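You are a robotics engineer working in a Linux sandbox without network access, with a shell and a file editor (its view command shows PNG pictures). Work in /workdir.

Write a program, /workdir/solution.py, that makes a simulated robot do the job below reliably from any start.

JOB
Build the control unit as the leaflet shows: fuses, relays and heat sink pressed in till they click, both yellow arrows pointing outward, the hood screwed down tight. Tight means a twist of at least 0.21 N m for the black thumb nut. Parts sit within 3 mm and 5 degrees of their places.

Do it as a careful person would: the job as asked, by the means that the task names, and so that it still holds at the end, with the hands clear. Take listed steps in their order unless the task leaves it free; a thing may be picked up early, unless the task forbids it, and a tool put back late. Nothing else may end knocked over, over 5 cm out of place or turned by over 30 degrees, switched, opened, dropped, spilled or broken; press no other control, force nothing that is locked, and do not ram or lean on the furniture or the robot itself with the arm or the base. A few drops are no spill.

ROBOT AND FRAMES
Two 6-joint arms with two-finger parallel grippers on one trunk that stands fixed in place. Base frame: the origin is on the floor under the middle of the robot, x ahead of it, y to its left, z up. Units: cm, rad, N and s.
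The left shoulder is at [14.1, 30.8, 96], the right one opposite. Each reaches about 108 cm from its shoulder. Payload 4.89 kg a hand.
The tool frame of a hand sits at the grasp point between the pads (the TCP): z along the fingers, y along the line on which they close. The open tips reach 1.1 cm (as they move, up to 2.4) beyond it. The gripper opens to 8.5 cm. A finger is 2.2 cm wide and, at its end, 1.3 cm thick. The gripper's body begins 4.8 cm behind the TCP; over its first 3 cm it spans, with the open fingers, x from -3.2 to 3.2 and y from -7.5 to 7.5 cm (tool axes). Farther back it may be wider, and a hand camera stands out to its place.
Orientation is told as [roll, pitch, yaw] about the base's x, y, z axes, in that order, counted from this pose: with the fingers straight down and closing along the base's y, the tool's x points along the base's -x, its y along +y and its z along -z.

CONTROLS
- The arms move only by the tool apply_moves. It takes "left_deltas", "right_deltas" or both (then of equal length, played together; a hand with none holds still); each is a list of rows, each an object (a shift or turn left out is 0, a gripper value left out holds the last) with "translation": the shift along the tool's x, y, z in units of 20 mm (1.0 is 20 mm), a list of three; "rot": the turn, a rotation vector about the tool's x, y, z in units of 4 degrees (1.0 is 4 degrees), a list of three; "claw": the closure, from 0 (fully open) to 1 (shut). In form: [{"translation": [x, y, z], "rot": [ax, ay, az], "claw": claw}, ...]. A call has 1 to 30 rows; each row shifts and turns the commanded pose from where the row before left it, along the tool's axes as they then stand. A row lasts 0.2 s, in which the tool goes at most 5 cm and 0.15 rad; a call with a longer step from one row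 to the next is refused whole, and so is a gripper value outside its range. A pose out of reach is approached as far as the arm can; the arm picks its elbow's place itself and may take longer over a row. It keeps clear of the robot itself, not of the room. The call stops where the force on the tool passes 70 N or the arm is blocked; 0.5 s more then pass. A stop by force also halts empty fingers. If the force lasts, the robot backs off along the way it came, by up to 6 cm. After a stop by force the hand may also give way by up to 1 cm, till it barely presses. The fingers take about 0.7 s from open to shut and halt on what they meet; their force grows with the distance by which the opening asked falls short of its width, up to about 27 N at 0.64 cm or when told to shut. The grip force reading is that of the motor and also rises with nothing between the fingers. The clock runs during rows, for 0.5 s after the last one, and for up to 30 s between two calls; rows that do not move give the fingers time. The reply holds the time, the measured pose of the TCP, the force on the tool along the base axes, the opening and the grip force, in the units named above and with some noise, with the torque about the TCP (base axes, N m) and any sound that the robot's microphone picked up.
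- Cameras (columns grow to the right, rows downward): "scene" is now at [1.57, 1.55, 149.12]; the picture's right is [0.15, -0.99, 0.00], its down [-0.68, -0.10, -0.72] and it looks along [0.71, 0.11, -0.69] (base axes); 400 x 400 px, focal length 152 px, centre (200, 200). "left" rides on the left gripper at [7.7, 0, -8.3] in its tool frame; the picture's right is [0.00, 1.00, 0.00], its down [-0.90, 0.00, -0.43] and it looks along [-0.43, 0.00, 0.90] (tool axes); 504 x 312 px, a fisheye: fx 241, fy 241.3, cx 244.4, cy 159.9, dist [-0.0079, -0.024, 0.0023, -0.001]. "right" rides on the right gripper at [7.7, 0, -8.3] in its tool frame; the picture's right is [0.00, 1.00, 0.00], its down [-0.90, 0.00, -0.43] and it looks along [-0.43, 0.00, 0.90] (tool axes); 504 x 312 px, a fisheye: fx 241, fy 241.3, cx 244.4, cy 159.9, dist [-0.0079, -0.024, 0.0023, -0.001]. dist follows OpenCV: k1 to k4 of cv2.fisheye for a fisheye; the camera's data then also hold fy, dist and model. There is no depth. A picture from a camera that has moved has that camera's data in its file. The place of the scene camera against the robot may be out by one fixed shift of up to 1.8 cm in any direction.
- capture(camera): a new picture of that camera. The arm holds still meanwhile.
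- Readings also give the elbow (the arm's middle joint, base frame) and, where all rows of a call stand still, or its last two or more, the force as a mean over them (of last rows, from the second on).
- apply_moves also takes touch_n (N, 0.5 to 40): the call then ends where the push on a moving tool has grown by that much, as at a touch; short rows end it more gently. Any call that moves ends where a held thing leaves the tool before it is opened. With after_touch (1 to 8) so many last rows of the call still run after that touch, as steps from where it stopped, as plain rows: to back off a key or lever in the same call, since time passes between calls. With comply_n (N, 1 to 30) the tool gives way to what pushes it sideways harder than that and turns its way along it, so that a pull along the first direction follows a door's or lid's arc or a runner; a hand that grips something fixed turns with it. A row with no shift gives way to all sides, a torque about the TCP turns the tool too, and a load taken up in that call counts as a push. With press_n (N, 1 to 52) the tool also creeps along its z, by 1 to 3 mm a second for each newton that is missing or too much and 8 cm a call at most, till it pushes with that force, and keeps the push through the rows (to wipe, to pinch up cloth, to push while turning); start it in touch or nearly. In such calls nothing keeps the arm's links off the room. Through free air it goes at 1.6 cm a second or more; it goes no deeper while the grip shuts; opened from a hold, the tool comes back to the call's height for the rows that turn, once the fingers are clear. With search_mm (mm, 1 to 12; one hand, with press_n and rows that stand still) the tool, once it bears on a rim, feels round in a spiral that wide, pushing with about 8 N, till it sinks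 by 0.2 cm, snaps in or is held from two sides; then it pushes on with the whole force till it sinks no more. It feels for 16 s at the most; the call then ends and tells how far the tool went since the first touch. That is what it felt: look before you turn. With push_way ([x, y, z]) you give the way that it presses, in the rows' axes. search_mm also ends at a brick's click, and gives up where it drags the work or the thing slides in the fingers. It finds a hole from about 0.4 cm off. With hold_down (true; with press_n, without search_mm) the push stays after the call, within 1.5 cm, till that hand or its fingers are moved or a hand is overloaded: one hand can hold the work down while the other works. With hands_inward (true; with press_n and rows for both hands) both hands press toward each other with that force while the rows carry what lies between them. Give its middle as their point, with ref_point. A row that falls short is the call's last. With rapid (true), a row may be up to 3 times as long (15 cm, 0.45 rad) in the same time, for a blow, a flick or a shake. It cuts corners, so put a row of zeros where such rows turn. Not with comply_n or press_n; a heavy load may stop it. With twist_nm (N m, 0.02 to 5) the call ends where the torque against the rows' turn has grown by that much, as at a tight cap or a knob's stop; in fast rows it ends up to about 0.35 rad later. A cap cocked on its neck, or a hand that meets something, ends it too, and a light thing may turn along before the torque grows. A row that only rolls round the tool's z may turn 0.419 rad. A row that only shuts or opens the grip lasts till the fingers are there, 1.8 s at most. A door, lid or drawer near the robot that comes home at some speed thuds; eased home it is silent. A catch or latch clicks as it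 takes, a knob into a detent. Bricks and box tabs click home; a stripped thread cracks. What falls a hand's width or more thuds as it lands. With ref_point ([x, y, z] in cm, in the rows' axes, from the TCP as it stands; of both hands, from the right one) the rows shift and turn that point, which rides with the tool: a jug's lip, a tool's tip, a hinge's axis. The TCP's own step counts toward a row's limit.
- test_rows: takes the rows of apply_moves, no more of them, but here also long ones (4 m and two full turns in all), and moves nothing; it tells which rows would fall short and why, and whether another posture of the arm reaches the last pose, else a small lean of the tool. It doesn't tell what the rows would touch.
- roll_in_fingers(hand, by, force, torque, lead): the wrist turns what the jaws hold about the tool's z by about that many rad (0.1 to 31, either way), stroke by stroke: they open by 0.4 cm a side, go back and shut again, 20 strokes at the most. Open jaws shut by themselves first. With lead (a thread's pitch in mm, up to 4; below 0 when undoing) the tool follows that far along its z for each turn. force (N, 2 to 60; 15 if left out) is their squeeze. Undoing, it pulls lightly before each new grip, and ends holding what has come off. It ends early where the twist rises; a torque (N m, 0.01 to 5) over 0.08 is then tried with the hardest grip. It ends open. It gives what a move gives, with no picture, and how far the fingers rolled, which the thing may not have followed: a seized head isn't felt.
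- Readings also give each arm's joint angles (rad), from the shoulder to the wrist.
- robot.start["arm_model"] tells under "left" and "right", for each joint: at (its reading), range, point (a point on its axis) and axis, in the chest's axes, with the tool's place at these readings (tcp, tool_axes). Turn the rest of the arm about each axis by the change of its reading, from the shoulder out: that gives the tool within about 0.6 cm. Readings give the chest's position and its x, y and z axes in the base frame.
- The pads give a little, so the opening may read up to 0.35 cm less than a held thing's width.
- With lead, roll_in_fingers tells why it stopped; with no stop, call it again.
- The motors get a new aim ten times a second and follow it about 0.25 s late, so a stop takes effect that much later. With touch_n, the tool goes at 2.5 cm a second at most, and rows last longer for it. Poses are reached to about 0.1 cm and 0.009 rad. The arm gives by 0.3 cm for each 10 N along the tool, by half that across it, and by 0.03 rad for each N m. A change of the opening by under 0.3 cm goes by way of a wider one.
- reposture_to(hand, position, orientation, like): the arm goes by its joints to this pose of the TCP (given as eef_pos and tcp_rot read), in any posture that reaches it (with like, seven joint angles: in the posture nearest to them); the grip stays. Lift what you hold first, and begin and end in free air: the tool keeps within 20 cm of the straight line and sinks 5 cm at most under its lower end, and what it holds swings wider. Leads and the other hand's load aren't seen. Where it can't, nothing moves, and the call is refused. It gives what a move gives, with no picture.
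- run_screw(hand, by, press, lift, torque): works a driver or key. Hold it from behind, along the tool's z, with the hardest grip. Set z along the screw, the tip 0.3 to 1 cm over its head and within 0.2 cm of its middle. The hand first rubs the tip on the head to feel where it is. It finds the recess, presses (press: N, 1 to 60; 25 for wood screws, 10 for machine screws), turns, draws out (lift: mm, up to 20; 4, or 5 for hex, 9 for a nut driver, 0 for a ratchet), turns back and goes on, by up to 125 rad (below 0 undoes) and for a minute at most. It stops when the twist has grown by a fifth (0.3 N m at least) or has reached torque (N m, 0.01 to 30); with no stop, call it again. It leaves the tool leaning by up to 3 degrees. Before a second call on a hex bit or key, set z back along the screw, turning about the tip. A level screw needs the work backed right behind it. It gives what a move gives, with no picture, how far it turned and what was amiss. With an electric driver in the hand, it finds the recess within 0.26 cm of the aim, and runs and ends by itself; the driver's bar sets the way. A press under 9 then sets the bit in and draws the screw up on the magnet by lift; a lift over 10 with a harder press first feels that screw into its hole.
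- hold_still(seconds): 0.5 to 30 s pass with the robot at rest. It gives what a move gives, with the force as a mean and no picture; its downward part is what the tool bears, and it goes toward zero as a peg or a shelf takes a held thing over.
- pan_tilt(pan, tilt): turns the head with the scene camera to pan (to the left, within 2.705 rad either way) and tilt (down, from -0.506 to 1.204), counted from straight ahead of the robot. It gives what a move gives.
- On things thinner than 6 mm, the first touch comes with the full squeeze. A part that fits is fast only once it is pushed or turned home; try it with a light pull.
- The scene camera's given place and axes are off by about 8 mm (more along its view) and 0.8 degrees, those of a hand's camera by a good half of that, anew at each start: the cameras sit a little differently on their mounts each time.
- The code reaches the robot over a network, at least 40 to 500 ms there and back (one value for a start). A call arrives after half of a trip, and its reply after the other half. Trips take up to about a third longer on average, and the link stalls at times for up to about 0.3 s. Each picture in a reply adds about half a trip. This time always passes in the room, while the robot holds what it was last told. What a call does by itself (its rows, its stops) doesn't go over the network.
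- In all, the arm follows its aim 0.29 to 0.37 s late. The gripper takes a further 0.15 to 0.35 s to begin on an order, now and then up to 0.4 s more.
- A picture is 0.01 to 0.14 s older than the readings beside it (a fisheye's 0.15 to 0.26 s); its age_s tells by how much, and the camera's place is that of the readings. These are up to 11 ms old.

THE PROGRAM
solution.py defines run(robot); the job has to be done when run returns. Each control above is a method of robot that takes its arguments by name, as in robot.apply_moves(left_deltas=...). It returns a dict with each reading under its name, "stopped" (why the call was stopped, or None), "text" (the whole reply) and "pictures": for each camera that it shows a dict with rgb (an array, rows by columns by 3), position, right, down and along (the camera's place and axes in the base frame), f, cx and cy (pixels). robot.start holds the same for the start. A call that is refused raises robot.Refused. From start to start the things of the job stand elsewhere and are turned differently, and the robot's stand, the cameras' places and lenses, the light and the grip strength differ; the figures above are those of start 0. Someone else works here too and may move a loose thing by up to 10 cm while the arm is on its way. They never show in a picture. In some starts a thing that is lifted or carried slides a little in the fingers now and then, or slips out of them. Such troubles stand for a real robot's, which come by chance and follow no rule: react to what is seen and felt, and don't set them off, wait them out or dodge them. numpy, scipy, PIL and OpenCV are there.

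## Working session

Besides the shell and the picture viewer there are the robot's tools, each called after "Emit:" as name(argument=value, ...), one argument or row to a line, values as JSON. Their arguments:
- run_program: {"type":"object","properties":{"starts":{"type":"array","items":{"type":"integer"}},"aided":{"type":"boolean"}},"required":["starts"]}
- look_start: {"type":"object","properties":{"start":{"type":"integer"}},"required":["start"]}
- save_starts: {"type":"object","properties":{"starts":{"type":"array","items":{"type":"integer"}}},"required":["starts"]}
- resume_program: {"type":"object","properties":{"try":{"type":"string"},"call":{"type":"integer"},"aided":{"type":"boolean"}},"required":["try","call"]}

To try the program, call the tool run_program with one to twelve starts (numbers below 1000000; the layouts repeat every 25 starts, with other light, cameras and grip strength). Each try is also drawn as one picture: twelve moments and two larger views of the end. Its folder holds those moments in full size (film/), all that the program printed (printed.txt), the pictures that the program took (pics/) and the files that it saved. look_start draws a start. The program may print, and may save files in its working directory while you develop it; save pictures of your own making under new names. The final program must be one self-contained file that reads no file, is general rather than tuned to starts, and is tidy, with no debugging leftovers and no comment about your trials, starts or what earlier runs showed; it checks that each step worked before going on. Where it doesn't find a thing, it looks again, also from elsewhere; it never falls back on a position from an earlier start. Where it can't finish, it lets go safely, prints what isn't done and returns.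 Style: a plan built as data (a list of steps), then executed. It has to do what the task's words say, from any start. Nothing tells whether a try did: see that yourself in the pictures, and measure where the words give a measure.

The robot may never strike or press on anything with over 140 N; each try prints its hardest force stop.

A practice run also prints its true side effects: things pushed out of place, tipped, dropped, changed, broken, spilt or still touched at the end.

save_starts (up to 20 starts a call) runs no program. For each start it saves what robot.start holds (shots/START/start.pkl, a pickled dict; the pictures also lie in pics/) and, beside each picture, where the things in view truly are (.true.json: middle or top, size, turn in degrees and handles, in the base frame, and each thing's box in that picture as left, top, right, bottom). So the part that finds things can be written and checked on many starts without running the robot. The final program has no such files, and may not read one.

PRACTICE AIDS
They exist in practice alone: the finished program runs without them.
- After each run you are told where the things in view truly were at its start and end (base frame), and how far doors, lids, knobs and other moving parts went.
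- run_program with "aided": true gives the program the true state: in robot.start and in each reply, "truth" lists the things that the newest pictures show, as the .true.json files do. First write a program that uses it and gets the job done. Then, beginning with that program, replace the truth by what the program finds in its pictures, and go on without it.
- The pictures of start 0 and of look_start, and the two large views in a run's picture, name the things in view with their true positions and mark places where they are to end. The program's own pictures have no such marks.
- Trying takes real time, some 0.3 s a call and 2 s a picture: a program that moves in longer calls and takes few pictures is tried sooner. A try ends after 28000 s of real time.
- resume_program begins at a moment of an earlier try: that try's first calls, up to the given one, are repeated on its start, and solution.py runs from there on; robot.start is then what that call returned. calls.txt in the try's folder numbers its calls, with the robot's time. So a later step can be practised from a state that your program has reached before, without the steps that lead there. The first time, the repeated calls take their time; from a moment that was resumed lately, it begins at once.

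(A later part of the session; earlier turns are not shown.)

```bash
cd /workdir; cat src/a_*.py src/b_*.py src/c_*.py
```

```text
import collections
import copy
import functools
import itertools

import cv2
import numpy as np
from scipy.ndimage import maximum_filter1d
from scipy.spatial.transform import Rotation

# ---------------------------------------------------------------- geometry

inv = np.linalg.inv
DOWN = np.diag([-1.0, 1.0, -1.0])        # the tool's axes with the fingers straight down


def turn(vector):
    """The rotation matrix of a rotation vector."""
    return cv2.Rodrigues(np.asarray(vector, float))[0]


def frame(position=(0, 0, 0), rotation=None):
    T = np.eye(4)
    T[:3, 3] = position
    if rotation is not None:
        T[:3, :3] = rotation
    return T


def flat(x, y, z, yaw=0.0):
    """The frame of something that stands upright."""
    return frame((x, y, z), turn((0, 0, yaw)))


def raised(T, height):
    return frame((0, 0, height)) @ T


def at_height(T, z):
    return raised(T, z - T[2, 3])


def turned(T, angles):
    """T, turned about the vertical through its origin by each of these angles."""
    return [frame(T[:3, 3], turn((0, 0, angle)) @ T[:3, :3]) for angle in angles]


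def nudge(six):
    return frame(six[:3], turn(six[3:6]))


def put(T, points):
    return np.asarray(points, float) @ T[:3, :3].T + T[:3, 3]


def wrap(angle, period=2 * np.pi):
    return (angle + period / 2) % period - period / 2


def heading(T):
    return float(np.arctan2(-T[0, 1], T[1, 1]))


def slant(T):
    """The angle between T's z axis and the vertical."""
    return np.arccos(np.clip(abs(T[2, 2]), 0, 1))


def unit(angle):
    return np.array([np.cos(angle), np.sin(angle)])


def hand_axes(yaw, lean=(0.0, 0.0)):
    """Tool axes for a turn about the vertical and a lean of the fingers toward (x, y), in rad."""
    return turn((lean[1], -lean[0], 0)) @ turn((0, 0, yaw)) @ DOWN


def yaw_and_lean(R):
    along = R[:3, 2]
    level = np.hypot(along[0], along[1])
    lean = along[:2] * (np.arctan2(level, -along[2]) / level if level > 1e-9 else 1.0)
    return heading(turn((lean[1], -lean[0], 0)).T @ R[:3, :3] @ DOWN), lean


def pose_error(T, goal):
    """Shift and rotation vector (base axes) that take T to goal."""
    return np.r_[goal[:3, 3] - T[:3, 3], Rotation.from_matrix(goal[:3, :3] @ T[:3, :3].T).as_rotvec()]



# ---------------------------------------------------------------- shapes

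class Shape:
    """The edges that a thing shows in a picture, and the convex solids that it fills."""

    FACES = 10

    def __init__(self, gap=0.15):
        self.gap = gap
        self.points, self.tangents = np.zeros((0, 3)), np.zeros((0, 3))
        self.tubes = []
        self.normals, self.offsets = np.zeros((0, self.FACES, 3)), np.zeros((0, self.FACES))
        self.balls = np.zeros((0, 4))
        self.extent, self.bottom = np.zeros(3), 0.0

    def _edge(self, points, tangents):
        self.points = np.r_[self.points, points]
        self.tangents = np.r_[self.tangents, np.broadcast_to(tangents, points.shape)]
        return self

    def _spread(self, length):
        count = max(1, round(length / self.gap))
        trim = min(0.12, length / 4)
        return trim + (np.arange(count)[:, None] + 0.5) / count * (length - 2 * trim)

    def line(self, a, b):
        way = np.subtract(b, a, dtype=float)
        length = np.linalg.norm(way)
        return self._edge(a + self._spread(length) * way / length, way / length)

    def outline(self, *corners):
        for a, b in zip(corners, corners[1:] + corners[:1]):
            self.line(a, b)
        return self

    def rect(self, x, y, size_x, size_y, z):
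        return self.outline(*[(x + i * size_x / 2, y + j * size_y / 2, z) for i, j in CORNERS])

    def circle(self, middle, radius, axis=2):
        count = max(12, round(2 * np.pi * radius / self.gap))
        cos, sin = unit(np.arange(count)[:, None] * 2 * np.pi / count)
        u, v, _ = np.roll(np.eye(3), 2 - axis, axis=0)
        return self._edge(middle + radius * (cos * u + sin * v), cos * v - sin * u)

    def solid(self, normals, offsets):
        index = np.arange(self.FACES) % len(offsets)
        self.normals = np.r_[self.normals, [np.asarray(normals, float)[index]]]
        self.offsets = np.r_[self.offsets, [np.asarray(offsets, float)[index]]]
        return self

    def _fill(self, low, high):
        """Balls that stand for the block from low to high when it is the one that moves."""
        size = np.subtract(high, low)
        self.extent, self.bottom = np.abs([self.extent, low, high]).max(0), min(self.bottom, low[2])
        radius = np.clip(size.min() / 2, 0.3, 1.5)
        lines = [np.linspace(a + radius, b - radius, int(np.ceil((b - a) / radius / 1.2 - 0.7))) if b - a > 2.01 * radius
                 else [(a + b) / 2] for a, b in zip(low, high)]
        middles = np.stack(np.meshgrid(*lines), -1).reshape(-1, 3)
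        self.balls = np.r_[self.balls, np.c_[middles, np.full(len(middles), radius)]]

    def block(self, x, y, size_x, size_y, bottom, top):
        low, high = np.array([x - size_x / 2, y - size_y / 2, bottom]), np.array([x + size_x / 2, y + size_y / 2, top])
        self._fill(low, high)
        return self.solid(np.r_[np.eye(3), -np.eye(3)], np.r_[high, -low])

    def box(self, x, y, size_x, size_y, bottom, top):
        for i, j in CORNERS:
            self.line(*[(x + i * size_x / 2, y + j * size_y / 2, z) for z in (bottom, top)])
        return self.block(x, y, size_x, size_y, bottom, top).rect(x, y, size_x, size_y, top).rect(x, y, size_x, size_y, bottom)

    def rod(self, foot, radius, length, axis=2, rims=(0, 1)):
        foot = np.array(foot, float)
        u, v, w = np.roll(np.eye(3), 2 - axis, axis=0)
        cos, sin = unit(np.arange(8)[:, None] * np.pi / 4)
        normals = np.r_[cos * u + sin * v, [w, -w]]
        self._fill(foot - radius * (u + v), foot + radius * (u + v) + length * w)
        self.solid(normals, normals @ foot + np.r_[[0.92 * radius] * 8, length, 0])
        self.tubes.append((foot + self._spread(length) * w, w, radius))
        for rim in rims:
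            self.circle(foot + rim * length * w, radius, axis)
        return self

    def moved(self, T):
        shape, R = copy.copy(self), T[:3, :3]
        shape.points, shape.tangents, shape.normals = put(T, self.points), self.tangents @ R.T, self.normals @ R.T
        shape.tubes = [(put(T, spine), R @ axis, radius) for spine, axis, radius in self.tubes]
        shape.offsets = self.offsets + shape.normals @ T[:3, 3]
        shape.balls = np.c_[put(T, self.balls[:, :3]), self.balls[:, 3]]
        shape.extent = np.abs(shape.points).max(0)
        return shape

    def edges(self, eye):
        """Edge points and their directions, with the outlines that round parts have from eye."""
        points, tangents = [self.points], [self.tangents]
        for spine, axis, radius in self.tubes:
            way = eye - spine[0]
            way -= axis * (way @ axis)
            distance = max(np.linalg.norm(way), radius * 1.01)
            share = radius / distance
            for side in (-1, 1):
                points.append(spine + share * (share * way + side * np.sqrt(1 - share ** 2) * np.cross(axis, way)))
                tangents.append(np.broadcast_to(axis, spine.shape))
        return np.vstack(points), np.vstack(tangents)

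    def _heights(self, points):
        return (self.normals.reshape(-1, 3) @ points.T).reshape(*self.offsets.shape, -1) - self.offsets[..., None]

    def hides(self, points, eye, grow=-0.01):
        """Which points lie behind a solid as seen from eye."""
        at_point, at_eye = self._heights(points) - grow, self._heights(eye[None]) - grow
        with np.errstate(divide="ignore", invalid="ignore"):
            crossing = at_point / (at_point - at_eye)
        enter = np.where(at_point > 0, np.where(at_eye > 0, 2, crossing), 0).max(1)
        leave = np.where((at_eye > 0) & (at_point <= 0), crossing, 1).min(1)
        return (enter < leave).any(0)

    def distance(self, points):
        """A lower bound on each point's distance from the solids."""
        return self._heights(points).max(1).min(0)


CORNERS = ((-1, -1), (1, -1), (1, 1), (-1, 1))
FULL_OPENING = 8.5
CAMERA_MOUNT = frame((7.69, 0, -8.3), np.array([[0, 1, 0], [-0.9027, 0, -0.4303], [-0.4303, 0, 0.9027]]).T)


def fingertip(opening):
    """How far the fingertips reach beyond the TCP at this opening."""
    return np.sqrt(5.75 ** 2 - (opening / 2 - 0.57) ** 2) - 3.3


@functools.lru_cache(None)
def finger_shape(millimetres):
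    """Pads, links and knuckles at an opening, in the tool frame."""
    opening = millimetres / 10
    tip, shape = fingertip(opening), Shape()
    for side in (-1, 1):
        shape.block(0, side * (opening / 2 + 0.5), 2.2, 1.0, tip - 4, tip)
        shape.block(0, side * (opening / 2 + 1.2), 1.8, 1.0, tip - 4, tip - 0.9)
        shape.block(0, side * (opening / 2 + 1.9), 3.9, 3.8, tip - 8, tip - 3.6)
        shape.block(0, side * (opening / 4 + 4.0), 2.6, 2.8, -8, tip - 4.4)
    return shape.block(0, 0, 6.4, 7.6, -8, -4.8)


@functools.lru_cache(None)
def hand_balls(millimetres):
    """Balls (x, y, z, radius) that stand for the whole hand, in the tool frame."""
    wrist = [(0, 0, z, 4.2) for z in np.arange(-10, -29, -3.0)]
    camera = [(x, y, z, 2.4) for x, z in ((8.0, -9.5), (5.0, -11.5)) for y in (-1, 1)]
    return np.r_[finger_shape(millimetres).balls, wrist, camera]


# ---------------------------------------------------------------- the things of the job

PLATE_TOP, SPACER_HEIGHT, BOARD_TOP, HOOD_TOP, HANDLE_HEIGHT = 0.63, 1.2, 0.16, 5.76, 8.57
STUDS = [(6.0 * i, 4.0 * j) for i, j in CORNERS]
PILLARS = [(-8.8, -4.4), (8.8, 4.4)]
RELAY_SOCKETS = [(-4.9, 2.0), (-4.9, -2.0)]
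FUSE_CLIPS = [(3.6, -0.5), (3.6, -3.0)]
SINK_SOCKET, FAN_POCKET, INLET_POCKET = (3.4, 2.9), (-9.8, 0.0), (9.6, 0.0)
PITCH, THREAD = 0.1, 0.62        # a nut's way for each turn, and in all
TWIST = 0.3                      # N m; the job asks for 0.21 at least


def socket(shape, place, size_x, size_y, bottom, top, wall=0.3):
    x, y = place
    for side in (-1, 1):
        shape.block(x + side * (size_x - wall) / 2, y, wall, size_y, bottom, top)
        shape.block(x, y + side * (size_y - wall) / 2, size_x, wall, bottom, top)
    shape.rect(x, y, size_x, size_y, top).rect(x, y, size_x, size_y, bottom)
    for z in (bottom, top):
        shape.rect(x, y, size_x - 2 * wall, size_y - 2 * wall, z)


def chassis_shape():
    shape = Shape(0.3).block(0, 0, 22.5, 12.5, 0, PLATE_TOP).rect(0, 0, 22.5, 12.52, PLATE_TOP)
    shape.rect(0, 0, 8.03, 1.42, PLATE_TOP).rect(0, -5.79, 8.0, 0.95, PLATE_TOP)
    for x, y in STUDS:
        shape.rod((x, y, PLATE_TOP), 0.19, 2.1, rims=())
    for x, y in PILLARS:
        shape.rod((x, y, PLATE_TOP), 0.49, 5.52).rod((x, y, 6.15), 0.29, 1.65, rims=(1,))
    socket(shape, FAN_POCKET, 2.17, 5.66, PLATE_TOP, 1.72)
    socket(shape, INLET_POCKET, 2.62, 5.66, PLATE_TOP, 1.56)
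    return shape


def board_shape():
    shape = Shape(0.2).block(0, 0, 14, 10, 0, BOARD_TOP).rect(0, 0, 14, 10, BOARD_TOP)
    shape.block(-0.6, 0, 2.2, 2.8, BOARD_TOP, 2.72).rect(-0.6, 0, 2.2, 2.8, 2.72)
    for x in (-1.26, 0.06):
        shape.line((x, -1.3, 2.72), (x, 1.3, 2.72))
    for x, y in STUDS:
        shape.circle((x, y, BOARD_TOP), 0.47)
    for place in RELAY_SOCKETS:
        socket(shape, place, 3.5, 2.8, BOARD_TOP, 0.73)
    socket(shape, SINK_SOCKET, 3.68, 2.86, BOARD_TOP, 0.62)
    for x, y in FUSE_CLIPS:
        for side in (-1, 1):
            shape.block(x + side * 1.45, y, 0.6, 1.7, BOARD_TOP, 1.04)
    return shape


def fuse_shape():
    shape = Shape(0.12).rod((-1.9, 0, 0), 0.5, 3.8, axis=0)
    return shape.circle((-1, 0, 0), 0.51, axis=0).circle((1, 0, 0), 0.51, axis=0)


def sink_shape():
    shape = Shape(0.2).block(0, 0, 3.0, 2.2, 0, 2.45)
    for x in np.linspace(-1.41, 1.41, 8):
        shape.rect(x, 0, 0.18, 2.2, 2.45)
    for i, j in CORNERS:
        shape.line((i * 1.5, j * 1.1, 0), (i * 1.5, j * 1.1, 2.45))
    return shape


def arrowed_box(size_x, size_y, height, tail, point):
    return Shape().box(0, 0, size_x, size_y, 0, height).outline((tail, -0.71, height), (point, 0, height), (tail, 0.71, height))


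def hood_shape():
    shape = Shape(0.3).block(0, 0, 22.55, 12.5, 0, HOOD_TOP).rect(0, 0, 22.55, 12.5, HOOD_TOP)
    for i, j in CORNERS:
        shape.line((i * 11.27, j * 6.25, 0), (i * 11.27, j * 6.25, HOOD_TOP))
    for side, (x, y) in zip((-1, 1), PILLARS):
        shape.line((-11.27, side * 6.25, 0), (11.27, side * 6.25, 0))
        shape.circle((x, y, HOOD_TOP), 0.77).circle((x, y, HOOD_TOP), 0.37)
        shape.rod((side * 4.5, 0, HOOD_TOP), 0.56, 1.7, rims=()).block(side * 4.2, 0, 1.7, 1.1, 7.5, 9.1)
    return shape.rod((-3.3, 0, HANDLE_HEIGHT), 0.56, 6.6, axis=0, rims=())


def leaflet_shape():
    slope = np.array([0, -26.5, 13.4]) / 29.7
    shape = Shape(1.0).outline((-21, 0, 0.05), (21, 0, 0.05), (21, 13.4, 26.5), (-21, 13.4, 26.5))
    shape.extent = np.array([21, 19.3, 26.5])
    return shape.solid([slope, (1, 0, 0), (-1, 0, 0), (0, 1, 0), (0, 0, 1), (0, 0, -1)], [0, 21, 21, 19.3, 26.5, 0])


SHAPES = {
    "chassis": chassis_shape(),
    "board": board_shape(),
    "hood": hood_shape(),
    "leaflet": leaflet_shape(),
    "rest": Shape(0.3).block(0, 0, 6.1, 10, 0, 0.2).rect(0, 0, 6.1, 10, 0.2),
    "fuse": fuse_shape(),
    "sink": sink_shape(),
    "relay": Shape().box(0, 0, 2.77, 2.08, 0, 2.44),
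    "inlet": arrowed_box(1.96, 4.92, 3.21, -0.3, 0.77),
    "fan": arrowed_box(1.47, 4.95, 4.96, -0.42, 0.64),
    "spacer": Shape(0.1).rod((0, 0, 0), 0.59, 1.1).circle((0, 0, 1.1), 0.26).circle((0, 0, 0), 0.26),
    "nut": Shape().rod((0, 0, 0.65), 1.37, 1.19).rod((0, 0, 0), 0.76, 0.65).circle((0, 0, 1.84), 0.31).circle((0, 0, 0), 0.31),
}

# The smallest turn about the vertical after which a thing looks the same; 0 for round ones.
PERIOD = {"hood": np.pi, "rest": np.pi, "fuse": np.pi, "sink": np.pi, "relay": np.pi, "spacer": 0.0, "nut": 0.0}
ARROWED = ("inlet", "fan")

# The height of the surface on which a falling part may land.
DECKS = {"chassis": PLATE_TOP, "board": BOARD_TOP, "hood": HOOD_TOP, "rest": 0.2}

# How a part lies: its turn about its own axis, and the angle by which it has then tipped over toward x.
Lie = collections.namedtuple("Lie", "spin tip")

QUARTER = np.pi / 2
UPRIGHT = Lie(0, 0)
TOPPLED = {
    "spacer": [Lie(0, QUARTER)],
    "nut": [Lie(0, 0.82), Lie(0, QUARTER), Lie(0, np.pi)],
    **{kind: [Lie(0, QUARTER), Lie(QUARTER, QUARTER), Lie(0, np.pi)] for kind in ("sink", "relay", "inlet", "fan")},
}


def tipped(kind, lie):
    """The part's own frame, in the level frame under its middle when it lies so."""
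    if lie == UPRIGHT:
        return np.eye(4)
    R = turn((0, lie.tip, 0)) @ turn((0, 0, lie.spin))
    points = SHAPES[kind].points @ R.T
    return frame(-np.r_[(points.min(0) + points.max(0))[:2] / 2, points[:, 2].min()], R)


@functools.lru_cache(None)
def shape_of(kind, lie):
    return SHAPES[kind] if lie == UPRIGHT else SHAPES[kind].moved(tipped(kind, lie))


def period_of(kind, lie):
    if lie.tip % np.pi == 0:
        return PERIOD.get(kind, 2 * np.pi)
    return np.pi if kind == "spacer" else 2 * np.pi


class Thing:
    def __init__(self, kind, pose, lie=UPRIGHT):
        self.kind, self.pose, self.lie = kind, pose, lie
        self.shape, self.period = shape_of(kind, lie), period_of(kind, lie)
        self.fitted = False
        self.evidence = 0.0           # its best edge match
        self.detail = 0.0             # pixels to the cm in the picture that its pose is from

    @property
    def place(self):
        return self.pose[:3, 3]

    def at(self, pose):
        return Thing(self.kind, pose, self.lie)

    def covers(self, point, margin=0.3):
        (x, y, _), (length, width, _) = put(inv(self.pose), point), self.shape.extent + margin
        return abs(x) < length and (0 if self.kind == "leaflet" else -width) < y < width
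```

```bash
cd /workdir; cat src/d_*.py src/e_*.py
```

```text
# ---------------------------------------------------------------- pictures

def camera_frame(picture):
    u, _, v = np.linalg.svd(np.array([picture["right"], picture["down"], picture["along"]]).T)
    return frame(picture["position"], u @ v)


def sample(image, uv):
    uv = uv.astype(np.float32)
    return cv2.remap(image, uv[..., 0], uv[..., 1], cv2.INTER_LINEAR)


def doubled(normals):
    """These directions with their angles doubled, so that opposite ones count as the same."""
    return np.c_[normals[:, 0] ** 2 - normals[:, 1] ** 2, 2 * normals[:, 0] * normals[:, 1]]


class View:
    """A picture of a hand camera, with the hand's pose and opening when it was taken."""

    def __init__(self, arm, picture):
        self.arm, self.data, self.opening = arm, picture, arm.opening
        self.given = camera_frame(picture)
        self.tool = self.given @ inv(CAMERA_MOUNT)
        self.image = cv2.GaussianBlur(np.asarray(picture["rgb"], np.float32), (0, 0), 0.6)
        self.centre = np.array([picture["cx"], picture["cy"]])
        self.focus = np.array([picture["f"], picture["fy"]])
        self.colours = None

    @property
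    def camera(self):
        return self.given @ self.arm.lens

    def _stretch(self, angle):
        return np.polyval([*self.data["dist"][::-1], 1], angle ** 2)

    def project(self, points, camera=None):
        q = put(inv(self.camera if camera is None else camera), points)
        off_axis = np.maximum(np.hypot(q[..., 0], q[..., 1]), 1e-9)
        angle = np.minimum(np.arctan2(off_axis, q[..., 2]), 1.5)
        return self.centre + self.focus * q[..., :2] * (angle * self._stretch(angle) / off_axis)[..., None]

    def rays(self, uv):
        plane = (np.asarray(uv, float) - self.centre) / self.focus
        angle = bent = np.maximum(np.linalg.norm(plane, axis=-1, keepdims=True), 1e-9)
        for _ in range(6):
            angle = bent / self._stretch(angle)
        return np.concatenate([plane * np.sin(angle) / bent, np.cos(angle)], -1) @ self.camera[:3, :3].T

    def on_level(self, uv, z):
        rays, eye = self.rays(uv), self.camera[:3, 3]
        return eye + rays * (z - eye[2]) / np.minimum(rays[..., 2:], -1e-3)

    def scale(self, point):
        """Pixels to the cm at that point."""
        return self.focus[0] / np.linalg.norm(point - self.camera[:3, 3])

    def inside(self, uv):
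        return (np.linalg.norm(uv - self.centre, axis=-1) < 232) & (uv[..., 1] > 4) & (uv[..., 1] < len(self.image) - 6)

    def hidden(self, points, others=(), grow=0.15):
        """Which points the fingers, made thicker by grow, or other things cover."""
        eye, back = self.camera[:3, 3], inv(self.tool)
        covered = finger_shape(round(self.opening * 10)).hides(put(back, points), put(back, eye), grow)
        rays = (points - eye) / np.linalg.norm(points - eye, axis=1, keepdims=True)
        for thing in others:
            way = thing.place - eye
            passing = ~covered & (way @ way - (rays @ way) ** 2 < thing.shape.extent @ thing.shape.extent)
            if passing.any():
                back = inv(thing.pose)
                covered[passing] = thing.shape.hides(put(back, points[passing]), put(back, eye), -0.02)
        return covered

    def grid(self, step):
        rows, columns = self.image.shape[:2]
        return np.stack(np.meshgrid(np.arange(0, columns, step), np.arange(0, rows, step)), -1) + (step - 1) / 2

    def enlarge(self, mask):
        return cv2.resize(mask.astype(np.uint8), self.image.shape[1::-1], interpolation=cv2.INTER_NEAREST) > 0

    def directions(self):
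        """For each pixel, the doubled angle of the colour gradient, scaled by how surely there is an edge."""
        gx, gy = (cv2.Sobel(self.image, cv2.CV_32F, i, 1 - i, scale=1 / 8) for i in (1, 0))
        xx, yy, xy = (gx * gx).sum(2), (gy * gy).sum(2), (gx * gy).sum(2)
        floor = cv2.GaussianBlur(xx + yy, (0, 0), 2.0) * 0.5 + 20
        return np.dstack([xx - yy, 2 * xy]) / (xx + yy + floor)[..., None]

    def edge_offsets(self, uv, normals, reach):
        """How far along each normal the nearest clear edge lies, and how much to trust it."""
        steps = np.arange(-reach - 1, reach + 1.01, 0.5)
        line = uv[:, None] + normals[:, None] * steps[:, None]
        profile = sum(sample(self.image, line + side * normals[:, None, ::-1] * (1, -1)) for side in (-0.7, 0, 0.7)) / 3
        slope = np.linalg.norm(profile[:, 2:] - profile[:, :-2], axis=2)
        before, peak, after, steps = slope[:, :-2], slope[:, 1:-1], slope[:, 2:], steps[2:-2]
        merit = np.where((peak >= before) & (peak > after), peak * np.exp(-0.5 * (steps / (0.6 * reach)) ** 2), 0)
        best = np.arange(len(uv)), merit.argmax(1)
        before, peak, after = before[best], peak[best], after[best]
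        offsets = steps[best[1]] + 0.25 * (before - after) / np.minimum(before - 2 * peak + after, -1e-6)
        found = merit[best] > 0
        return np.where(found, offsets, 0), np.clip((peak - 3) / 15, 0, 1) * found


def visible_edges(shape, pose, view, others=(), spacing=0.0):
    """The shape's edge points that this view shows, with their pixels and normals in the picture."""
    eye = put(inv(pose), view.camera[:3, 3])
    stride = max(1, int(spacing / shape.gap / view.scale(pose[:3, 3])))
    points, tangents = (part[::stride] for part in shape.edges(eye))
    uv = view.project(put(pose, points))
    along = view.project(put(pose, points + 0.01 * tangents)) - uv
    length = np.linalg.norm(along, axis=1)
    keep = view.inside(uv) & (length > 0.0025 * view.scale(pose[:3, 3]))
    if keep.any():
        keep[keep] = ~shape.hides(points[keep], eye) & ~view.hidden(put(pose, points[keep]), others)
    keep = np.flatnonzero(keep)
    if spacing:
        keep = keep[np.unique(uv[keep] // (0.8 * spacing) @ (1, 1000), return_index=True)[1]]
    return points[keep], uv[keep], along[keep, ::-1] * (1, -1) / length[keep, None]


def scan(shape, poses, views, reach, others=()):
    """Of these poses, each shifted level by up to reach, the one whose edges match best, and that match (0 to 1)."""
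    pixels = reach * max(view.scale(poses[0][:3, 3]) for view in views)
    tiles = int(pixels / 22) + 1
    count = int(np.ceil(pixels / tiles))
    shifts = np.array(list(itertools.product(np.arange(-count, count + 1) / max(count, 1) * reach / tiles, repeat=2)))
    middles = (2 * np.arange(tiles) + 1 - tiles) * reach / tiles
    best = -np.inf, poses[0], 0.0
    for x, y, pose in itertools.product(middles, middles, poses):
        pose = frame((x, y, 0)) @ pose
        total, seen = np.zeros(len(shifts)), 6
        for view in views:
            points, uv, normals = visible_edges(shape, pose, view, others, spacing=2.5)
            if len(points):
                drift = np.stack([view.project(put(pose, points) + 0.1 * way) - uv for way in np.eye(3)[:2]]) * 10
                field = sample(view.directions, uv + np.tensordot(shifts, drift, 1))
                total += field.reshape(len(shifts), -1) @ doubled(normals).ravel()
                seen += len(points)
        if total.max() / seen ** 0.5 > best[0]:
            best = total.max() / seen ** 0.5, frame((*shifts[total.argmax()], 0)) @ pose, total.max() / seen
    return best[1:]


def match(shape, pose, views, others=()):
    return scan(shape, [pose], views, 0, others)[1]


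def closure(shape, pose, views, others=()):
    """How well the edges match on the worse half of the shape's sides; a chance likeness holds on few sides only."""
    means = []
    for view in views:
        _, uv, normals = visible_edges(shape, pose, view, others, spacing=1.5)
        if len(uv) > 8:
            outward = normals * np.sign(((uv - uv.mean(0)) * normals).sum(1, keepdims=True))
            sides = np.arctan2(*outward.T) // (np.pi / 4)
            fits = (sample(view.directions, uv[None])[0] * doubled(normals)).sum(1)
            means += [fits[sides == side].mean() for side in set(sides) if (sides == side).sum() > 1]
    return np.mean(sorted(means)[:len(means) // 2]) if len(means) > 3 * len(views) else 0.0


def solve(shape, views, model, spread, others=(), reaches=(3, 2, 1.5)):
    """The parameters that lay the shape's edges on the pictures' edges.

    model(x, view) gives the thing's pose and the camera's; spread is how far each parameter may be from zero.
    """
    spread = np.asarray(spread, float)
    x, free = np.zeros(len(spread)), np.flatnonzero(spread)
    prior = spread[free] ** -2
    for reach in reaches:
        misses, slopes, trusts = [np.zeros(0)], [np.zeros((0, len(free)))], [np.zeros(0)]
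        for view in views:
            pose, camera = model(x, view)
            points, uv, normals = visible_edges(shape, view.camera @ inv(camera) @ pose, view, others)
            if len(points):
                offsets, trust = view.edge_offsets(uv, normals, reach)
                varied = [model(x + 1e-4 * np.eye(len(x))[i], view) for i in free]
                slopes.append(np.stack([((view.project(put(T, points), C) - uv) * normals).sum(1) for T, C in varied], 1) / 1e-4)
                misses.append(-offsets)
                trusts.append(trust)
        miss, slope, trust = np.concatenate(misses), np.vstack(slopes), np.concatenate(trusts)
        step = np.zeros(len(free))
        for _ in range(10):
            weight = trust / (1 + ((miss + slope @ step) / max(0.35, reach / 5)) ** 2) ** 1.5 / 0.5 ** 2
            step = -np.linalg.solve(slope.T @ (slope * weight[:, None]) + np.diag(prior), slope.T @ (weight * miss) + prior * x[free])
        x[free] += step
    return x


def refine(shape, pose, views, spread, others=(), about=None):
    """The pose fitted to the pictures; spread holds for shifts and turns along the axes of the frame about."""
    about = pose if about is None else about
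    rest = inv(about) @ pose
    return about @ nudge(solve(shape, views, lambda x, view: (about @ nudge(x) @ rest, view.camera), spread, others)) @ rest


# ---------------------------------------------------------------- the arms

class Trouble(Exception):
    """Something did not go as planned."""


class Missing(Trouble):
    """A part has been sought everywhere in vain."""


GRAIN = np.array([0.1] * 3 + [np.radians(0.5)] * 3)        # the arm follows its aim in steps of this size


class Arm:
    """One arm: its reach, its moves and its camera."""

    def __init__(self, robot, side):
        self.robot, self.side = robot, side
        model = robot.start["arm_model"][side]
        joints = np.array(model["point"]) + robot.start["chest position"]
        axes = np.array(model["axis"])
        tcp = np.array(model["tcp"]) + robot.start["chest position"]
        self.shoulder = joints[0]
        self.span = sum(np.linalg.norm(np.cross(joints[b] - joints[a], axes[1])) for a, b in ((1, 3), (3, 4)))
        self.sidestep = (joints[5] - joints[0]) @ axes[1]
        self.wrist_link = abs((joints[6] - joints[5]) @ axes[5])
        self.hand_length = abs((tcp - joints[5]) @ axes[6])
        self.lens = np.eye(4)             # the camera's true place against its given one
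        self.calibrated = False
        self.bias = np.zeros(6)           # from the readings to the pose that the pictures give
        self.sounds = ""
        self.load = None                  # the thing in the fingers,
        self.hold, self.width = None, 0   # its pose in the tool frame and its width between the pads
        self.note(robot.start)

    def note(self, reply):
        self.reply = reply
        axes = Rotation.from_euler("xyz", reply[self.side + "_tcp_rot"]).as_matrix() @ DOWN
        self.read_pose = frame(reply[self.side + "_eef_pos"], axes)
        self.pose = frame(self.read_pose[:3, 3] + self.bias[:3], turn(self.bias[3:]) @ axes)
        self.opening = reply[self.side + "_gripper_width"]
        self.force = np.array(reply[self.side + "_wrist_force"])
        self.sounds += " " + str(reply.get("heard") or "")
        return reply

    @property
    def load_pose(self):
        return self.pose @ self.hold

    @property
    def holding(self):
        return self.load is not None and abs(self.opening - self.width) < 0.5

    @property
    def clicked(self):
        return "snap" in self.sounds

    def posture(self, T):
        """The bearing of the arm's plane and the two wrist joints' places for the tool pose T."""
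        outer = T[:3, 3] - self.hand_length * T[:3, 2]
        way = outer - self.shoulder
        bearing = np.arctan2(way[1], way[0]) - np.arcsin(np.clip(self.sidestep / np.hypot(way[0], way[1]), -1, 1))
        across = np.r_[unit(bearing + np.pi / 2), 0]
        link = np.cross(T[:3, 2], across)
        return bearing, outer, outer - self.wrist_link * link / np.linalg.norm(link)

    def roll(self, T):
        _, outer, inner = self.posture(T)
        link = (outer - inner) / self.wrist_link
        return np.arctan2(link @ T[:3, 1], -link @ T[:3, 0])

    def stretch(self, T):
        return np.sqrt(max(np.sum((self.posture(T)[2] - self.shoulder) ** 2) - self.sidestep ** 2, 0))

    def spare_reach(self, T):
        """By how many cm the arm could stretch farther than to T; negative where T is out of reach."""
        stretch = self.stretch(T)
        return min(self.span - stretch, stretch - 22, (2.96 - abs(self.roll(T))) * 30)

    def drawn_in(self, T, least=0.0):
        """T, moved toward the shoulder by at least this much and till it is within reach."""
        inward = np.r_[-unit(self.posture(T)[0]), 0]
        for pull in least + np.arange(60):
            if self.stretch(frame(inward * pull) @ T) < self.span - 0.7:
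                break
        return frame(inward * pull) @ T

    def balls(self, T, opening, loaded=False):
        """Balls that stand for the hand, the wrist and what is held, with the tool at T."""
        bearing, outer, inner = self.posture(T)
        housing = inner - np.r_[unit(bearing + np.pi / 2), 0] * self.sidestep
        wrist = [outer + (inner - outer) * f for f in (0, 0.5, 1, 1.25)] + [inner + (housing - inner) * f for f in (0.4, 0.8, 1.25)]
        parts = [(T, hand_balls(round(opening * 10)))] + ([(T @ self.hold, self.load.shape.balls)] if loaded else [])
        return np.vstack([np.c_[put(pose, balls[:, :3]), balls[:, 3]] for pose, balls in parts] + [np.c_[wrist, [5.0] * len(wrist)]])

    def outward(self, place):
        """The bearing along which the arm reaches out to this place."""
        return self.posture(frame(place, DOWN))[0]

    def between(self, start, goal, step, angle=0.13):
        """Poses along the straight way to goal; the wrist rolls the way round that its range allows."""
        (yaw0, lean0), (yaw1, lean1) = yaw_and_lean(start), yaw_and_lean(goal)
        expected = self.posture(goal)[0] - self.roll(goal) - self.posture(start)[0] + self.roll(start)
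        swing = expected + wrap(yaw1 - yaw0 - expected)
        shift = goal[:3, 3] - start[:3, 3]
        count = max(1, int(np.ceil(max(np.linalg.norm(shift) / step, np.hypot(swing, np.linalg.norm(lean1 - lean0)) / angle))))
        return [frame(start[:3, 3] + shift * f, hand_axes(yaw0 + swing * f, lean0 + (lean1 - lean0) * f))
                for f in np.arange(1, count + 1) / count]

    def play(self, rows, **options):
        """Runs rows; tells why they were cut short, or None."""
        for first in range(0, len(rows), 30):
            reply = self.note(self.robot.apply_moves(**{self.side + "_deltas": rows[first:first + 30]}, **options))
            stop = reply["stopped"] or next((key for key in reply if "reach" in key), None)
            if stop and "left the tool" in stop and self.load:
                raise Trouble("the %s has slipped out" % self.load.kind)
            if stop:
                return stop
        return None

    def move(self, *goals, step=4.0, rest=2, **options):
        rows, last = [], self.pose
        for goal in goals:
            for T in self.between(last, goal, step):
                change = inv(last) @ T
                rows.append({"translation": (change[:3, 3] / 2).tolist(),
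                             "rot": (Rotation.from_matrix(change[:3, :3]).as_rotvec(degrees=True) / 4).tolist()})
                last = T
        return self.play(rows + [{} for _ in range(rest)], **options)

    def go(self, *goals, **options):
        """A move that should meet nothing."""
        stop = self.move(*goals, **options)
        if stop:
            raise Trouble(stop)

    def correct(self, pose, goal):
        """Takes pose, which rides with the tool, to goal in whole steps; tells whether it was off."""
        error = pose_error(pose, goal) / GRAIN
        change = np.trunc(error + 0.35 * np.sign(error)) * GRAIN
        if change.any():
            self.go(frame(pose[:3, 3] + change[:3], turn(change[3:]) @ pose[:3, :3]) @ inv(pose) @ self.pose, step=0.5, rest=3)
        return change.any()

    def grip(self, opening):
        self.play([{"claw": float(np.clip(1 - opening / FULL_OPENING, 0, 1))}, {}, {}])

    def press(self, force):
        """Pushes straight down with this force for a moment."""
        self.play([{} for _ in range(12)], press_n=force, push_way=(-self.pose[2, :3]).tolist())

    def screw(self, angle):
        """Turns the load along a thread; tells how far the fingers rolled, and why they stopped short, or None."""
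        reply = self.note(self.robot.roll_in_fingers(hand=self.side, by=angle, force=15, torque=TWIST, lead=np.copysign(10 * PITCH, angle)))
        return reply.get("fingers rolled", 0.0), reply["stopped"]

    def look(self):
        view = View(self, self.robot.capture(camera=self.side)["pictures"][self.side])
        self.bias += 0.3 * (pose_error(self.read_pose, view.tool) - self.bias)
        self.pose = view.tool
        return view
```

```bash
cd /workdir; cat src/f_*.py
```

```text
# ---------------------------------------------------------------- what lies where

BENCH_HEIGHT = 74.0          # a first guess; the calibration measures it
FUSE_ON_REST = 1.26

# How a thing shows on the mat: its colour, the least and greatest patch of it in cm2, the height of that patch's middle,
# the pixels to the cm that it takes to tell it, and the least edge match. Large things come first.
Sign = collections.namedtuple("Sign", "colour least most height scale match")

SIGNS = {
    "chassis": Sign("grey", 120, 420, 0.6, 3.5, 0.33),
    "hood": Sign("smoke", 110, 520, 4.0, 3.5, 0.28),
    "board": Sign("green", 50, 200, 0.2, 3.5, 0.33),
    "rest": Sign("grey", 30, 90, 0.2, 3.5, 0.33),
    "inlet": Sign("blue", 4, 30, 1.9, 4.0, 0.38),
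    "relay": Sign("orange", 2.5, 17, 1.4, 4.0, 0.38),
    "fan": Sign("black", 4, 40, 2.7, 4.5, 0.42),
    "nut": Sign("black", 2.5, 12, 1.3, 4.0, 0.42),
    "fuse": Sign("white", 1.0, 5.5, 0.9, 7.5, 0.29),
    "sink": Sign("metal", 2.5, 18, 1.8, 8.0, 0.42),
    "spacer": Sign("white", 0.25, 3.2, 1.0, 6.0, 0.28),
}
LARGE = ("chassis", "hood", "board", "rest")
STRAY_MATCH = 0.27           # the least edge match for a part that may lie anyhow


def tint_of(image):
    """How much greener than red, and than blue, each pixel is (logarithms)."""
    logs = np.log(image + 8)
    return logs[..., 1:2] - logs[..., [0, 2]]


def patches(mask, close=3):
    closed = cv2.morphologyEx(mask.astype(np.uint8), cv2.MORPH_CLOSE, np.ones((close, close)))
    count, labels, stats, middles = cv2.connectedComponentsWithStats(closed)
    return [(stats[i, cv2.CC_STAT_AREA], middles[i], labels, i) for i in range(1, count) if stats[i, cv2.CC_STAT_AREA] > 3]


def rectangle_of(points, z):
    """The frame (x along it, y away from the robot) and the size of the least rectangle round these points."""
    middle, size, angle = cv2.minAreaRect(points[:, :2].astype(np.float32))
    yaw = np.radians(angle) + (np.pi / 2 if size[0] < size[1] else 0)
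    return flat(*middle, z, yaw if unit(yaw + np.pi / 2) @ middle > 0 else yaw + np.pi), np.sort(size)[::-1]


def find_bench(picture):
    """The green mat as the scene camera shows it, or None."""
    image = cv2.GaussianBlur(np.asarray(picture["rgb"], np.float32), (0, 0), 1.0)
    rows, columns = np.indices(image.shape[:2])
    camera = camera_frame(picture)
    rays = np.dstack([columns - picture["cx"], rows - picture["cy"], np.full(rows.shape, picture["f"])]) @ camera[:3, :3].T
    ground = camera[:2, 3] + rays[..., :2] * (BENCH_HEIGHT - camera[2, 3]) / np.minimum(rays[..., 2:], -0.1)
    near = (np.linalg.norm(ground, axis=2) < 160) & (image[..., 1] > 50)
    tint = tint_of(image)
    tint -= np.median(tint[near], 0)
    green = near & (tint @ (1, 0.7) > 0.12) & (tint[..., 0] > 0.05) & (tint[..., 1] > -0.01)
    if green.sum() < 800:
        return None
    mat = near & (np.linalg.norm(tint - np.median(tint[green], 0), axis=2) < 0.075)
    pieces = patches(cv2.morphologyEx(mat.astype(np.uint8), cv2.MORPH_OPEN, np.ones((3, 3))), 1)
    largest = max([area for area, *_ in pieces], default=0)
    if largest < 500:
        return None
    return rectangle_of(ground[np.isin(pieces[0][2], [i for area, _, _, i in pieces if area > 0.08 * largest])], BENCH_HEIGHT)


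def silhouette(view, thing, grow=0):
    points = thing.shape.edges(put(inv(thing.pose), view.camera[:3, 3]))[0]
    mask = np.zeros(view.image.shape[:2], np.uint8)
    cv2.fillConvexPoly(mask, cv2.convexHull(np.round(view.project(put(thing.pose, points))).astype(np.int32)), 1)
    return cv2.dilate(mask, np.ones((2 * grow + 1, 2 * grow + 1))) > 0


def arrow_way(view, thing):
    """Above zero where the yellow arrow on top points along the thing's x, below zero where against it, else 0."""
    x, y = np.meshgrid(np.linspace(-1, 1, 41) * thing.shape.extent[0], np.linspace(-1.2, 1.2, 25))
    points = put(thing.pose, np.stack([x, y, np.full(x.shape, thing.shape.extent[2])], -1))
    colour = np.log(sample(view.image, view.project(points)) + 8)
    warmth = colour[..., 0] - colour[..., 2]
    yellow = warmth > (np.percentile(warmth, 97) + max(np.percentile(warmth, 30), 0)) / 2
    if np.percentile(warmth, 97) < 0.4 or view.hidden(points[yellow], ()).any():
        return 0
    off = x[yellow] - x[yellow].mean()
    skew = (off ** 3).mean() / (off ** 2).mean() ** 1.5
    return skew if abs(skew) > 0.15 else 0


class Scene:
    """The bench and the things on it, as far as the pictures have shown them."""

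    def __init__(self, bench, size):
        self.bench, self.size = bench, size
        self.level = BENCH_HEIGHT
        self.things = []
        self.last_seen = {}           # for each kind, where one was lost from sight

    def all(self, kind):
        return [thing for thing in self.things if thing.kind == kind]

    def loose(self, kind):
        return [thing for thing in self.all(kind) if not thing.fitted]

    def lacks(self, kind):
        if ALLSPOTS and SPY.tag == "search": return True  #D
        return len(self.all(kind)) < STOCK[kind]

    def surest(self, kind):
        """The loose things of this kind, less the doubtful ones where there are too many."""
        spare = max(0, len(self.all(kind)) - STOCK[kind])
        return sorted(self.loose(kind), key=lambda thing: thing.evidence)[spare:]

    def forget(self, thing):
        self.things.remove(thing)
        self.last_seen[thing.kind] = thing.place

    def near(self, thing, distance=25):
        return [other for other in self.things if other is not thing and np.linalg.norm(other.place - thing.place) < distance]

    def inside_bench(self, points):
        """How far these points lie inside the mat's edges."""
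        return (self.size / 2 - np.abs(put(inv(self.bench), points)[..., :2])).min(-1)

    def before_wall(self, points):
        """How far these points lie short of the back of the bench."""
        return self.size[1] / 2 - 4 - put(inv(self.bench), points)[..., 1]

    def clearance(self, balls, ignore=()):
        """The least gap between these balls and any thing or the wall; the mat itself is left to the caller."""
        middles, radii = balls[:, :3], balls[:, 3]
        gap = (self.before_wall(middles) - radii).min()
        for thing in self.things:
            if thing not in ignore:
                local = put(inv(thing.pose), middles)
                close = np.linalg.norm(np.maximum(np.abs(local) - thing.shape.extent, 0), axis=1) - radii < min(gap, 4)
                if close.any():
                    gap = min(gap, (thing.shape.distance(local[close]) - radii[close]).min())
        return min(gap, 4)

    def spots(self, covers):
        """Points spread over the mat, but for those under things of these kinds."""
        lines = [np.linspace(2 - half, half - 2, int(half / 2)) for half in self.size / 2]
        points = put(self.bench, [(x, y, 0) for x, y in itertools.product(*lines)])
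        covering = [thing for thing in self.things if thing.kind in covers]
        return np.array([(*point[:2], self.deck(point) + 1) for point in points if not any(thing.covers(point) for thing in covering)])

    def deck(self, point, margin=0.0):
        """The height at which something that falls at this point comes to rest."""
        return max([self.level] + [thing.place[2] + DECKS[thing.kind] for thing in self.things
                                   if thing.kind in DECKS and thing.covers(point, margin)])

    def decks(self, point):
        return {self.deck(point, -1.5), self.deck(point, 1.5)}

    def shown(self, points, view, distance):
        """Which of these points the picture shows well, from no farther than this."""
        uv = view.project(points)
        return ((np.linalg.norm(points - view.camera[:3, 3], axis=1) < distance) & (np.abs(uv - view.centre) < (190, 135)).all(1)
                & ~view.hidden(points, self.things, 1.0))

    def set_level(self, level):
        for thing in self.things:
            thing.pose, thing.detail = raised(thing.pose, level - self.level), 0
        self.level = level

    def colours(self, view):
        """Masks of the colours that matter, judged against the mat in the same picture."""
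        if view.colours is None:
            grid = view.grid(3)
            ground = view.on_level(grid, self.level)
            clear = view.inside(grid) & (view.focus[0] / np.linalg.norm(ground - view.camera[:3, 3], axis=2) > 3.2)
            clear &= ~view.hidden(ground.reshape(-1, 3), (), 0.3).reshape(clear.shape)
            inward = self.inside_bench(ground)
            within, around = view.enlarge(clear & (inward > 0.5)), view.enlarge(clear & (inward > -3))
            tint, light = tint_of(view.image), np.log(view.image + 8).mean(2)
            greenness = tint @ (1, 0.7)
            mat = within & (greenness > 0.1) & (greenness < 0.5) & (view.image[..., 1] > 60)
            if mat.sum() < 500:
                view.colours = collections.defaultdict(lambda: np.zeros_like(mat))
                return view.colours
            usual = np.median(tint[mat & (greenness >= np.median(greenness[mat]))], 0)
            for _ in range(3):
                mat = view.enlarge(clear & (inward > -8)) & (np.linalg.norm(tint - usual, axis=2) < 0.06) & (view.image[..., 1] > 50)
                usual = np.median(tint[mat], 0)
            red, blue = np.moveaxis(usual - tint, 2, 0)
            share = mat.astype(np.float32)
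            light -= ((cv2.GaussianBlur(light * share, (0, 0), 10) + 1e-3 * np.median(light[mat]))
                      / (cv2.GaussianBlur(share, (0, 0), 10) + 1e-3))
            grey = (red > 0.075) & (red < 0.26) & (blue > -0.12) & (blue < 0.22)
            yellow = (red > 0.12) & (red < 0.42) & (blue < -0.3)
            view.colours = {
                "seen": around,
                "mat": mat & (np.abs(light) < 0.3),
                "grey": within & (grey | yellow),
                "metal": within & (red > -0.05) & (red < 0.26) & ((red > 0.05) | (light < -0.2)),
                "white": around & grey & (light > 0.07),
                "black": around & ((light < -0.55) & (red > -0.07) | (light < -0.35) & (red > 0.075)) & (np.abs(blue) < 0.3),
                "smoke": around & (np.abs(red) < 0.075) & (blue > 0.05) & (blue < 0.22),
                "green": around & (red < -0.1) & (blue < -0.02),
                "blue": around & (blue > 0.33),
                "orange": around & (red > 0.4) & (blue < -0.25),
                "warm": (red > 0.12) & (blue < -0.2),
            }
        return view.colours

    def measure_bench(self, views):
        """Sets the mat's near edge and its ends by the hand cameras' pictures."""
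        ground = [view.on_level(np.argwhere(cv2.erode(self.colours(view)["mat"].astype(np.uint8), np.ones((5, 5))))[::7, ::-1], self.level)
                  for view in views]
        ground = put(inv(self.bench), np.vstack(ground))
        if len(ground) > 1000:
            low, high = np.percentile(ground[:, :2], (0.02, 99.98), axis=0)
            high[1] = self.size[1] / 2
            self.bench, self.size = self.bench @ flat(*(low + high) / 2, 0), high - low + (1, 0)
        for view in views:
            view.colours = None

    def find_leaflet(self, views):
        """Seeks the leaflet's outline all along the back of the bench."""
        shape, (length, depth) = SHAPES["leaflet"], self.size / 2
        places = itertools.product(np.arange(24 - length, length - 20, 7), depth - np.array([16, 23, 30]))
        poses = [self.bench @ flat(x, y, 0, angle) for x, y in places for angle in np.arange(-0.15, 0.16, 0.025)]
        pose = refine(shape, scan(shape, poses, views, 3.5)[0], views, (1, 1, 0, 0, 0, 0.05))
        if match(shape, pose, views) > 0.35:
            self.things.append(Thing("leaflet", pose))

    def track(self, thing, views, reach, swing=0.0, others=None):
        """The pose near the known one that fits these pictures best, and how well."""
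        others = self.near(thing) if others is None else others
        step = 1.5 / (max(view.scale(thing.place) for view in views) * np.hypot(*thing.shape.extent[:2]))
        count = int(np.ceil(min(swing, thing.period / 2) / step))
        pose = scan(thing.shape, turned(thing.pose, np.arange(-count, count + 1) * step), views, reach, others)[0]
        pose = refine(thing.shape, pose, views, (0.3, 0.3, 0, 0, 0, 0.05 if thing.period else 0), others)
        if thing.kind in ARROWED and thing.lie == UPRIGHT and views[0].scale(thing.place) > 9 and arrow_way(views[0], thing.at(pose)) < 0:
            pose = pose @ flat(0, 0, 0, np.pi)
        return pose, match(thing.shape, pose, views, others)

    def shift_unit(self, change):
        for thing in self.things:
            if thing.fitted:
                thing.pose = change @ thing.pose

    def share_in_view(self, thing, view, others):
        corners = put(thing.pose, thing.shape.points[::max(1, len(thing.shape.points) // 40)])
        return np.mean(view.inside(view.project(corners)) & ~view.hidden(corners, others))

    def resting_height(self, kind, place):
        if kind != "fuse":
            return self.level
        on_rest = any((np.abs(put(inv(rest.pose), place)[:2]) < rest.shape.extent[:2]).all() for rest in self.all("rest"))
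        return self.level + (FUSE_ON_REST if on_rest else 0.5)

    def review(self, thing, view, others):
        """Checks a known thing against a picture: measures it anew, or forgets it where it is gone."""
        scale, sign = view.scale(thing.place), SIGNS[thing.kind]
        if scale < sign.scale or self.share_in_view(thing, view, others) < 0.75:
            return
        pose, quality = self.track(thing, [view], *((0.5, 0.04) if thing.detail > 7 else (1.3, 0.1)), others)
        colours, telling = self.colours(view), scale > min(thing.detail, 8)
        patch = silhouette(view, thing.at(pose)) & colours["seen"]
        bare = (colours["mat"] & patch).sum() > 0.85 * patch.sum() > 0
        if quality > (1 if bare else 0.85) * sign.match:
            thing.evidence = max(thing.evidence, quality)
            if telling:
                thing.pose, thing.detail = pose, scale
        elif telling or bare:
            self.forget(thing)

    def discover(self, kind, view, larger):
        """Tries each patch of the kind's colour that no known thing explains."""
        sign, colours = SIGNS[kind], self.colours(view)
        free, large = colours[sign.colour].copy(), kind in LARGE
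        for thing in larger + self.all(kind):
            if free.any() and (kind, thing.kind) != ("fuse", "rest"):
                free &= ~silhouette(view, thing, 3)
        for area, middle, labels, index in patches(free, 7 if large else 3):
            place = view.on_level(middle, self.level + sign.height)
            scale = view.scale(place)
            if scale < sign.scale or not sign.least < area / scale ** 2 < sign.most:
                continue
            thing = Thing(kind, flat(*place[:2], self.resting_height(kind, place)))
            if large:
                outline = rectangle_of(view.on_level(np.argwhere(labels == index)[:, ::-1], place[2]), self.level)[0]
                starts = turned(outline, np.arange(0, thing.period, np.pi) + (np.pi / 2 if kind == "rest" else 0))
                tries = [self.track(thing.at(start), [view], 3.0, 0.25, larger) for start in starts]
            else:
                tries = [self.track(thing, [view], 0.4 + 0.3 * sign.height, np.pi, larger)]
            thing.pose, thing.evidence = max(tries, key=lambda result: result[1])
            patch, thing.detail = silhouette(view, thing, 1), scale
            inner = ((labels == index) & patch).sum()
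            filled = inner > 0.65 * area and inner > (0.2 if sign.colour in ("white", "metal") else 0.35) * patch.sum()
            if thing.evidence > sign.match and filled and (kind not in ARROWED or (colours["warm"] & patch).any()):
                self.add(thing, larger)

    def add(self, thing, larger):
        """Enters a new thing, unless a better known one of the same or a larger kind stands there."""
        for other in self.things[:]:
            if (thing.kind, other.kind) != ("fuse", "rest") and not other.fitted and (other.covers(thing.place) or thing.covers(other.place)):
                if other in larger or other.kind == thing.kind:
                    return
                self.things.remove(other)
        self.things.append(thing)

    def notice(self, views, kinds=SIGNS):
        """Brings the list of things up to date with these pictures."""
        larger = [thing for thing in self.things if thing.fitted or thing.kind not in SIGNS]
        for kind in kinds:
            for view in views:
                for thing in self.loose(kind):
                    self.review(thing, view, larger)
                if kind not in LARGE or not self.all(kind):
                    self.discover(kind, view, larger)
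            larger += self.loose(kind)

    # ------------------------------------------------------------ parts that have gone astray

    def wipe_known(self, view):
        """Takes the edges of the known things out of the view."""
        known, opaque = np.zeros_like(view.directions), [thing for thing in self.things if thing.kind != "hood"]
        for thing in self.things:
            _, uv, normals = visible_edges(thing.shape, thing.pose, view, [other for other in opaque if other is not thing])
            for pixel, direction in zip(np.round(uv).astype(int).tolist(), doubled(normals).tolist()):
                cv2.circle(known, pixel, 3, direction, -1)
        wiped = (known * view.directions).sum(2) > 0.4 * np.linalg.norm(view.directions, axis=2)
        for leaflet in self.all("leaflet"):
            wiped |= silhouette(view, leaflet)
        view.directions[wiped] = 0

    def guesses(self, kind, views, place, reach, others=(), propped=False):
        """For each way in which such a part can lie, the one near place that fits the pictures best."""
        things = [Thing(kind, flat(*place), lie) for lie in [UPRIGHT] + TOPPLED.get(kind, [])]
        for thing in things:
            thing.pose = raised(thing.pose, -thing.shape.bottom)
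            thing.pose = self.track(thing, views, reach, np.pi, others)[0]
            for _ in range(2 * propped):
                thing.pose = refine(thing.shape, thing.pose, views, (0.3, 0.3, 0.3, 0.15 * (kind != "fuse"), 0.15, 0.1), others)
            thing.evidence = (match(thing.shape, thing.pose, views, others) + closure(thing.shape, thing.pose, views, others)) / 2
        return things

    def strays(self, kind, view):
        """What may be an unknown part of this kind in the picture, on the mat or on a large thing; the likeliest first."""
        self.wipe_known(view)
        sign, found = SIGNS[kind], []
        edges, colour = np.linalg.norm(view.directions, axis=2) > 0.4, self.colours(view)[sign.colour]
        size, (x, y, _) = SHAPES[kind].extent.max(), view.camera[:3, 3]
        for point in itertools.product(x + np.arange(-24, 25, 3), y + np.arange(-24, 25, 3), [self.level]):
            for place in np.array([(*point[:2], z) for z in self.decks(point)]):
                scale, uv = view.scale(place), view.project(place + (0, 0, 0.5))
                if scale > 7.5 and view.inside(uv) and self.inside_bench(place) > -3:
                    (left, top), (right, bottom) = np.maximum(uv + np.c_[[-1, 1]] * scale * (1.5 + size / 2), 0).astype(int)
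                    window = np.s_[top:bottom, left:right]
                    if edges[window].sum() > 3 * size * scale and colour[window].sum() > 0.5 * sign.least * scale ** 2:
                        found += self.guesses(kind, [view], place, 1.7)
        found = [thing for thing in found if thing.evidence > 0.75 * STRAY_MATCH and colour[silhouette(view, thing)].mean() > 0.15]
        return sorted(found, key=lambda thing: -thing.evidence)

    def identify(self, kind, views, place):
        """The part that pictures from several sides show near place, lying flat or propped up on something, or None."""
        for view in views:
            self.wipe_known(view)
        others, decks = [thing for thing in self.things if thing.covers(place, 4)], self.decks(place)
        lying = [thing for z in decks for thing in self.guesses(kind, views, (*place[:2], z), 1.2, others)]
        propped = [thing for z in decks for lift in (0.3, 0.8, 1.3) for thing in self.guesses(kind, views, (*place[:2], z + lift), 1.2, others, True)]
        best = max(lying + propped, key=lambda thing: thing.evidence - 0.05 * (thing in propped))
        log("identify", ["%s %.2f" % (np.round(t.lie, 1), t.evidence) for t in lying], ["%.2f" % t.evidence for t in propped], best.place, best.lie, slant(best.pose), fell(kind, place))  #D
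        best.detail = views[0].scale(best.place)
        return best if best.evidence > STRAY_MATCH else None
```

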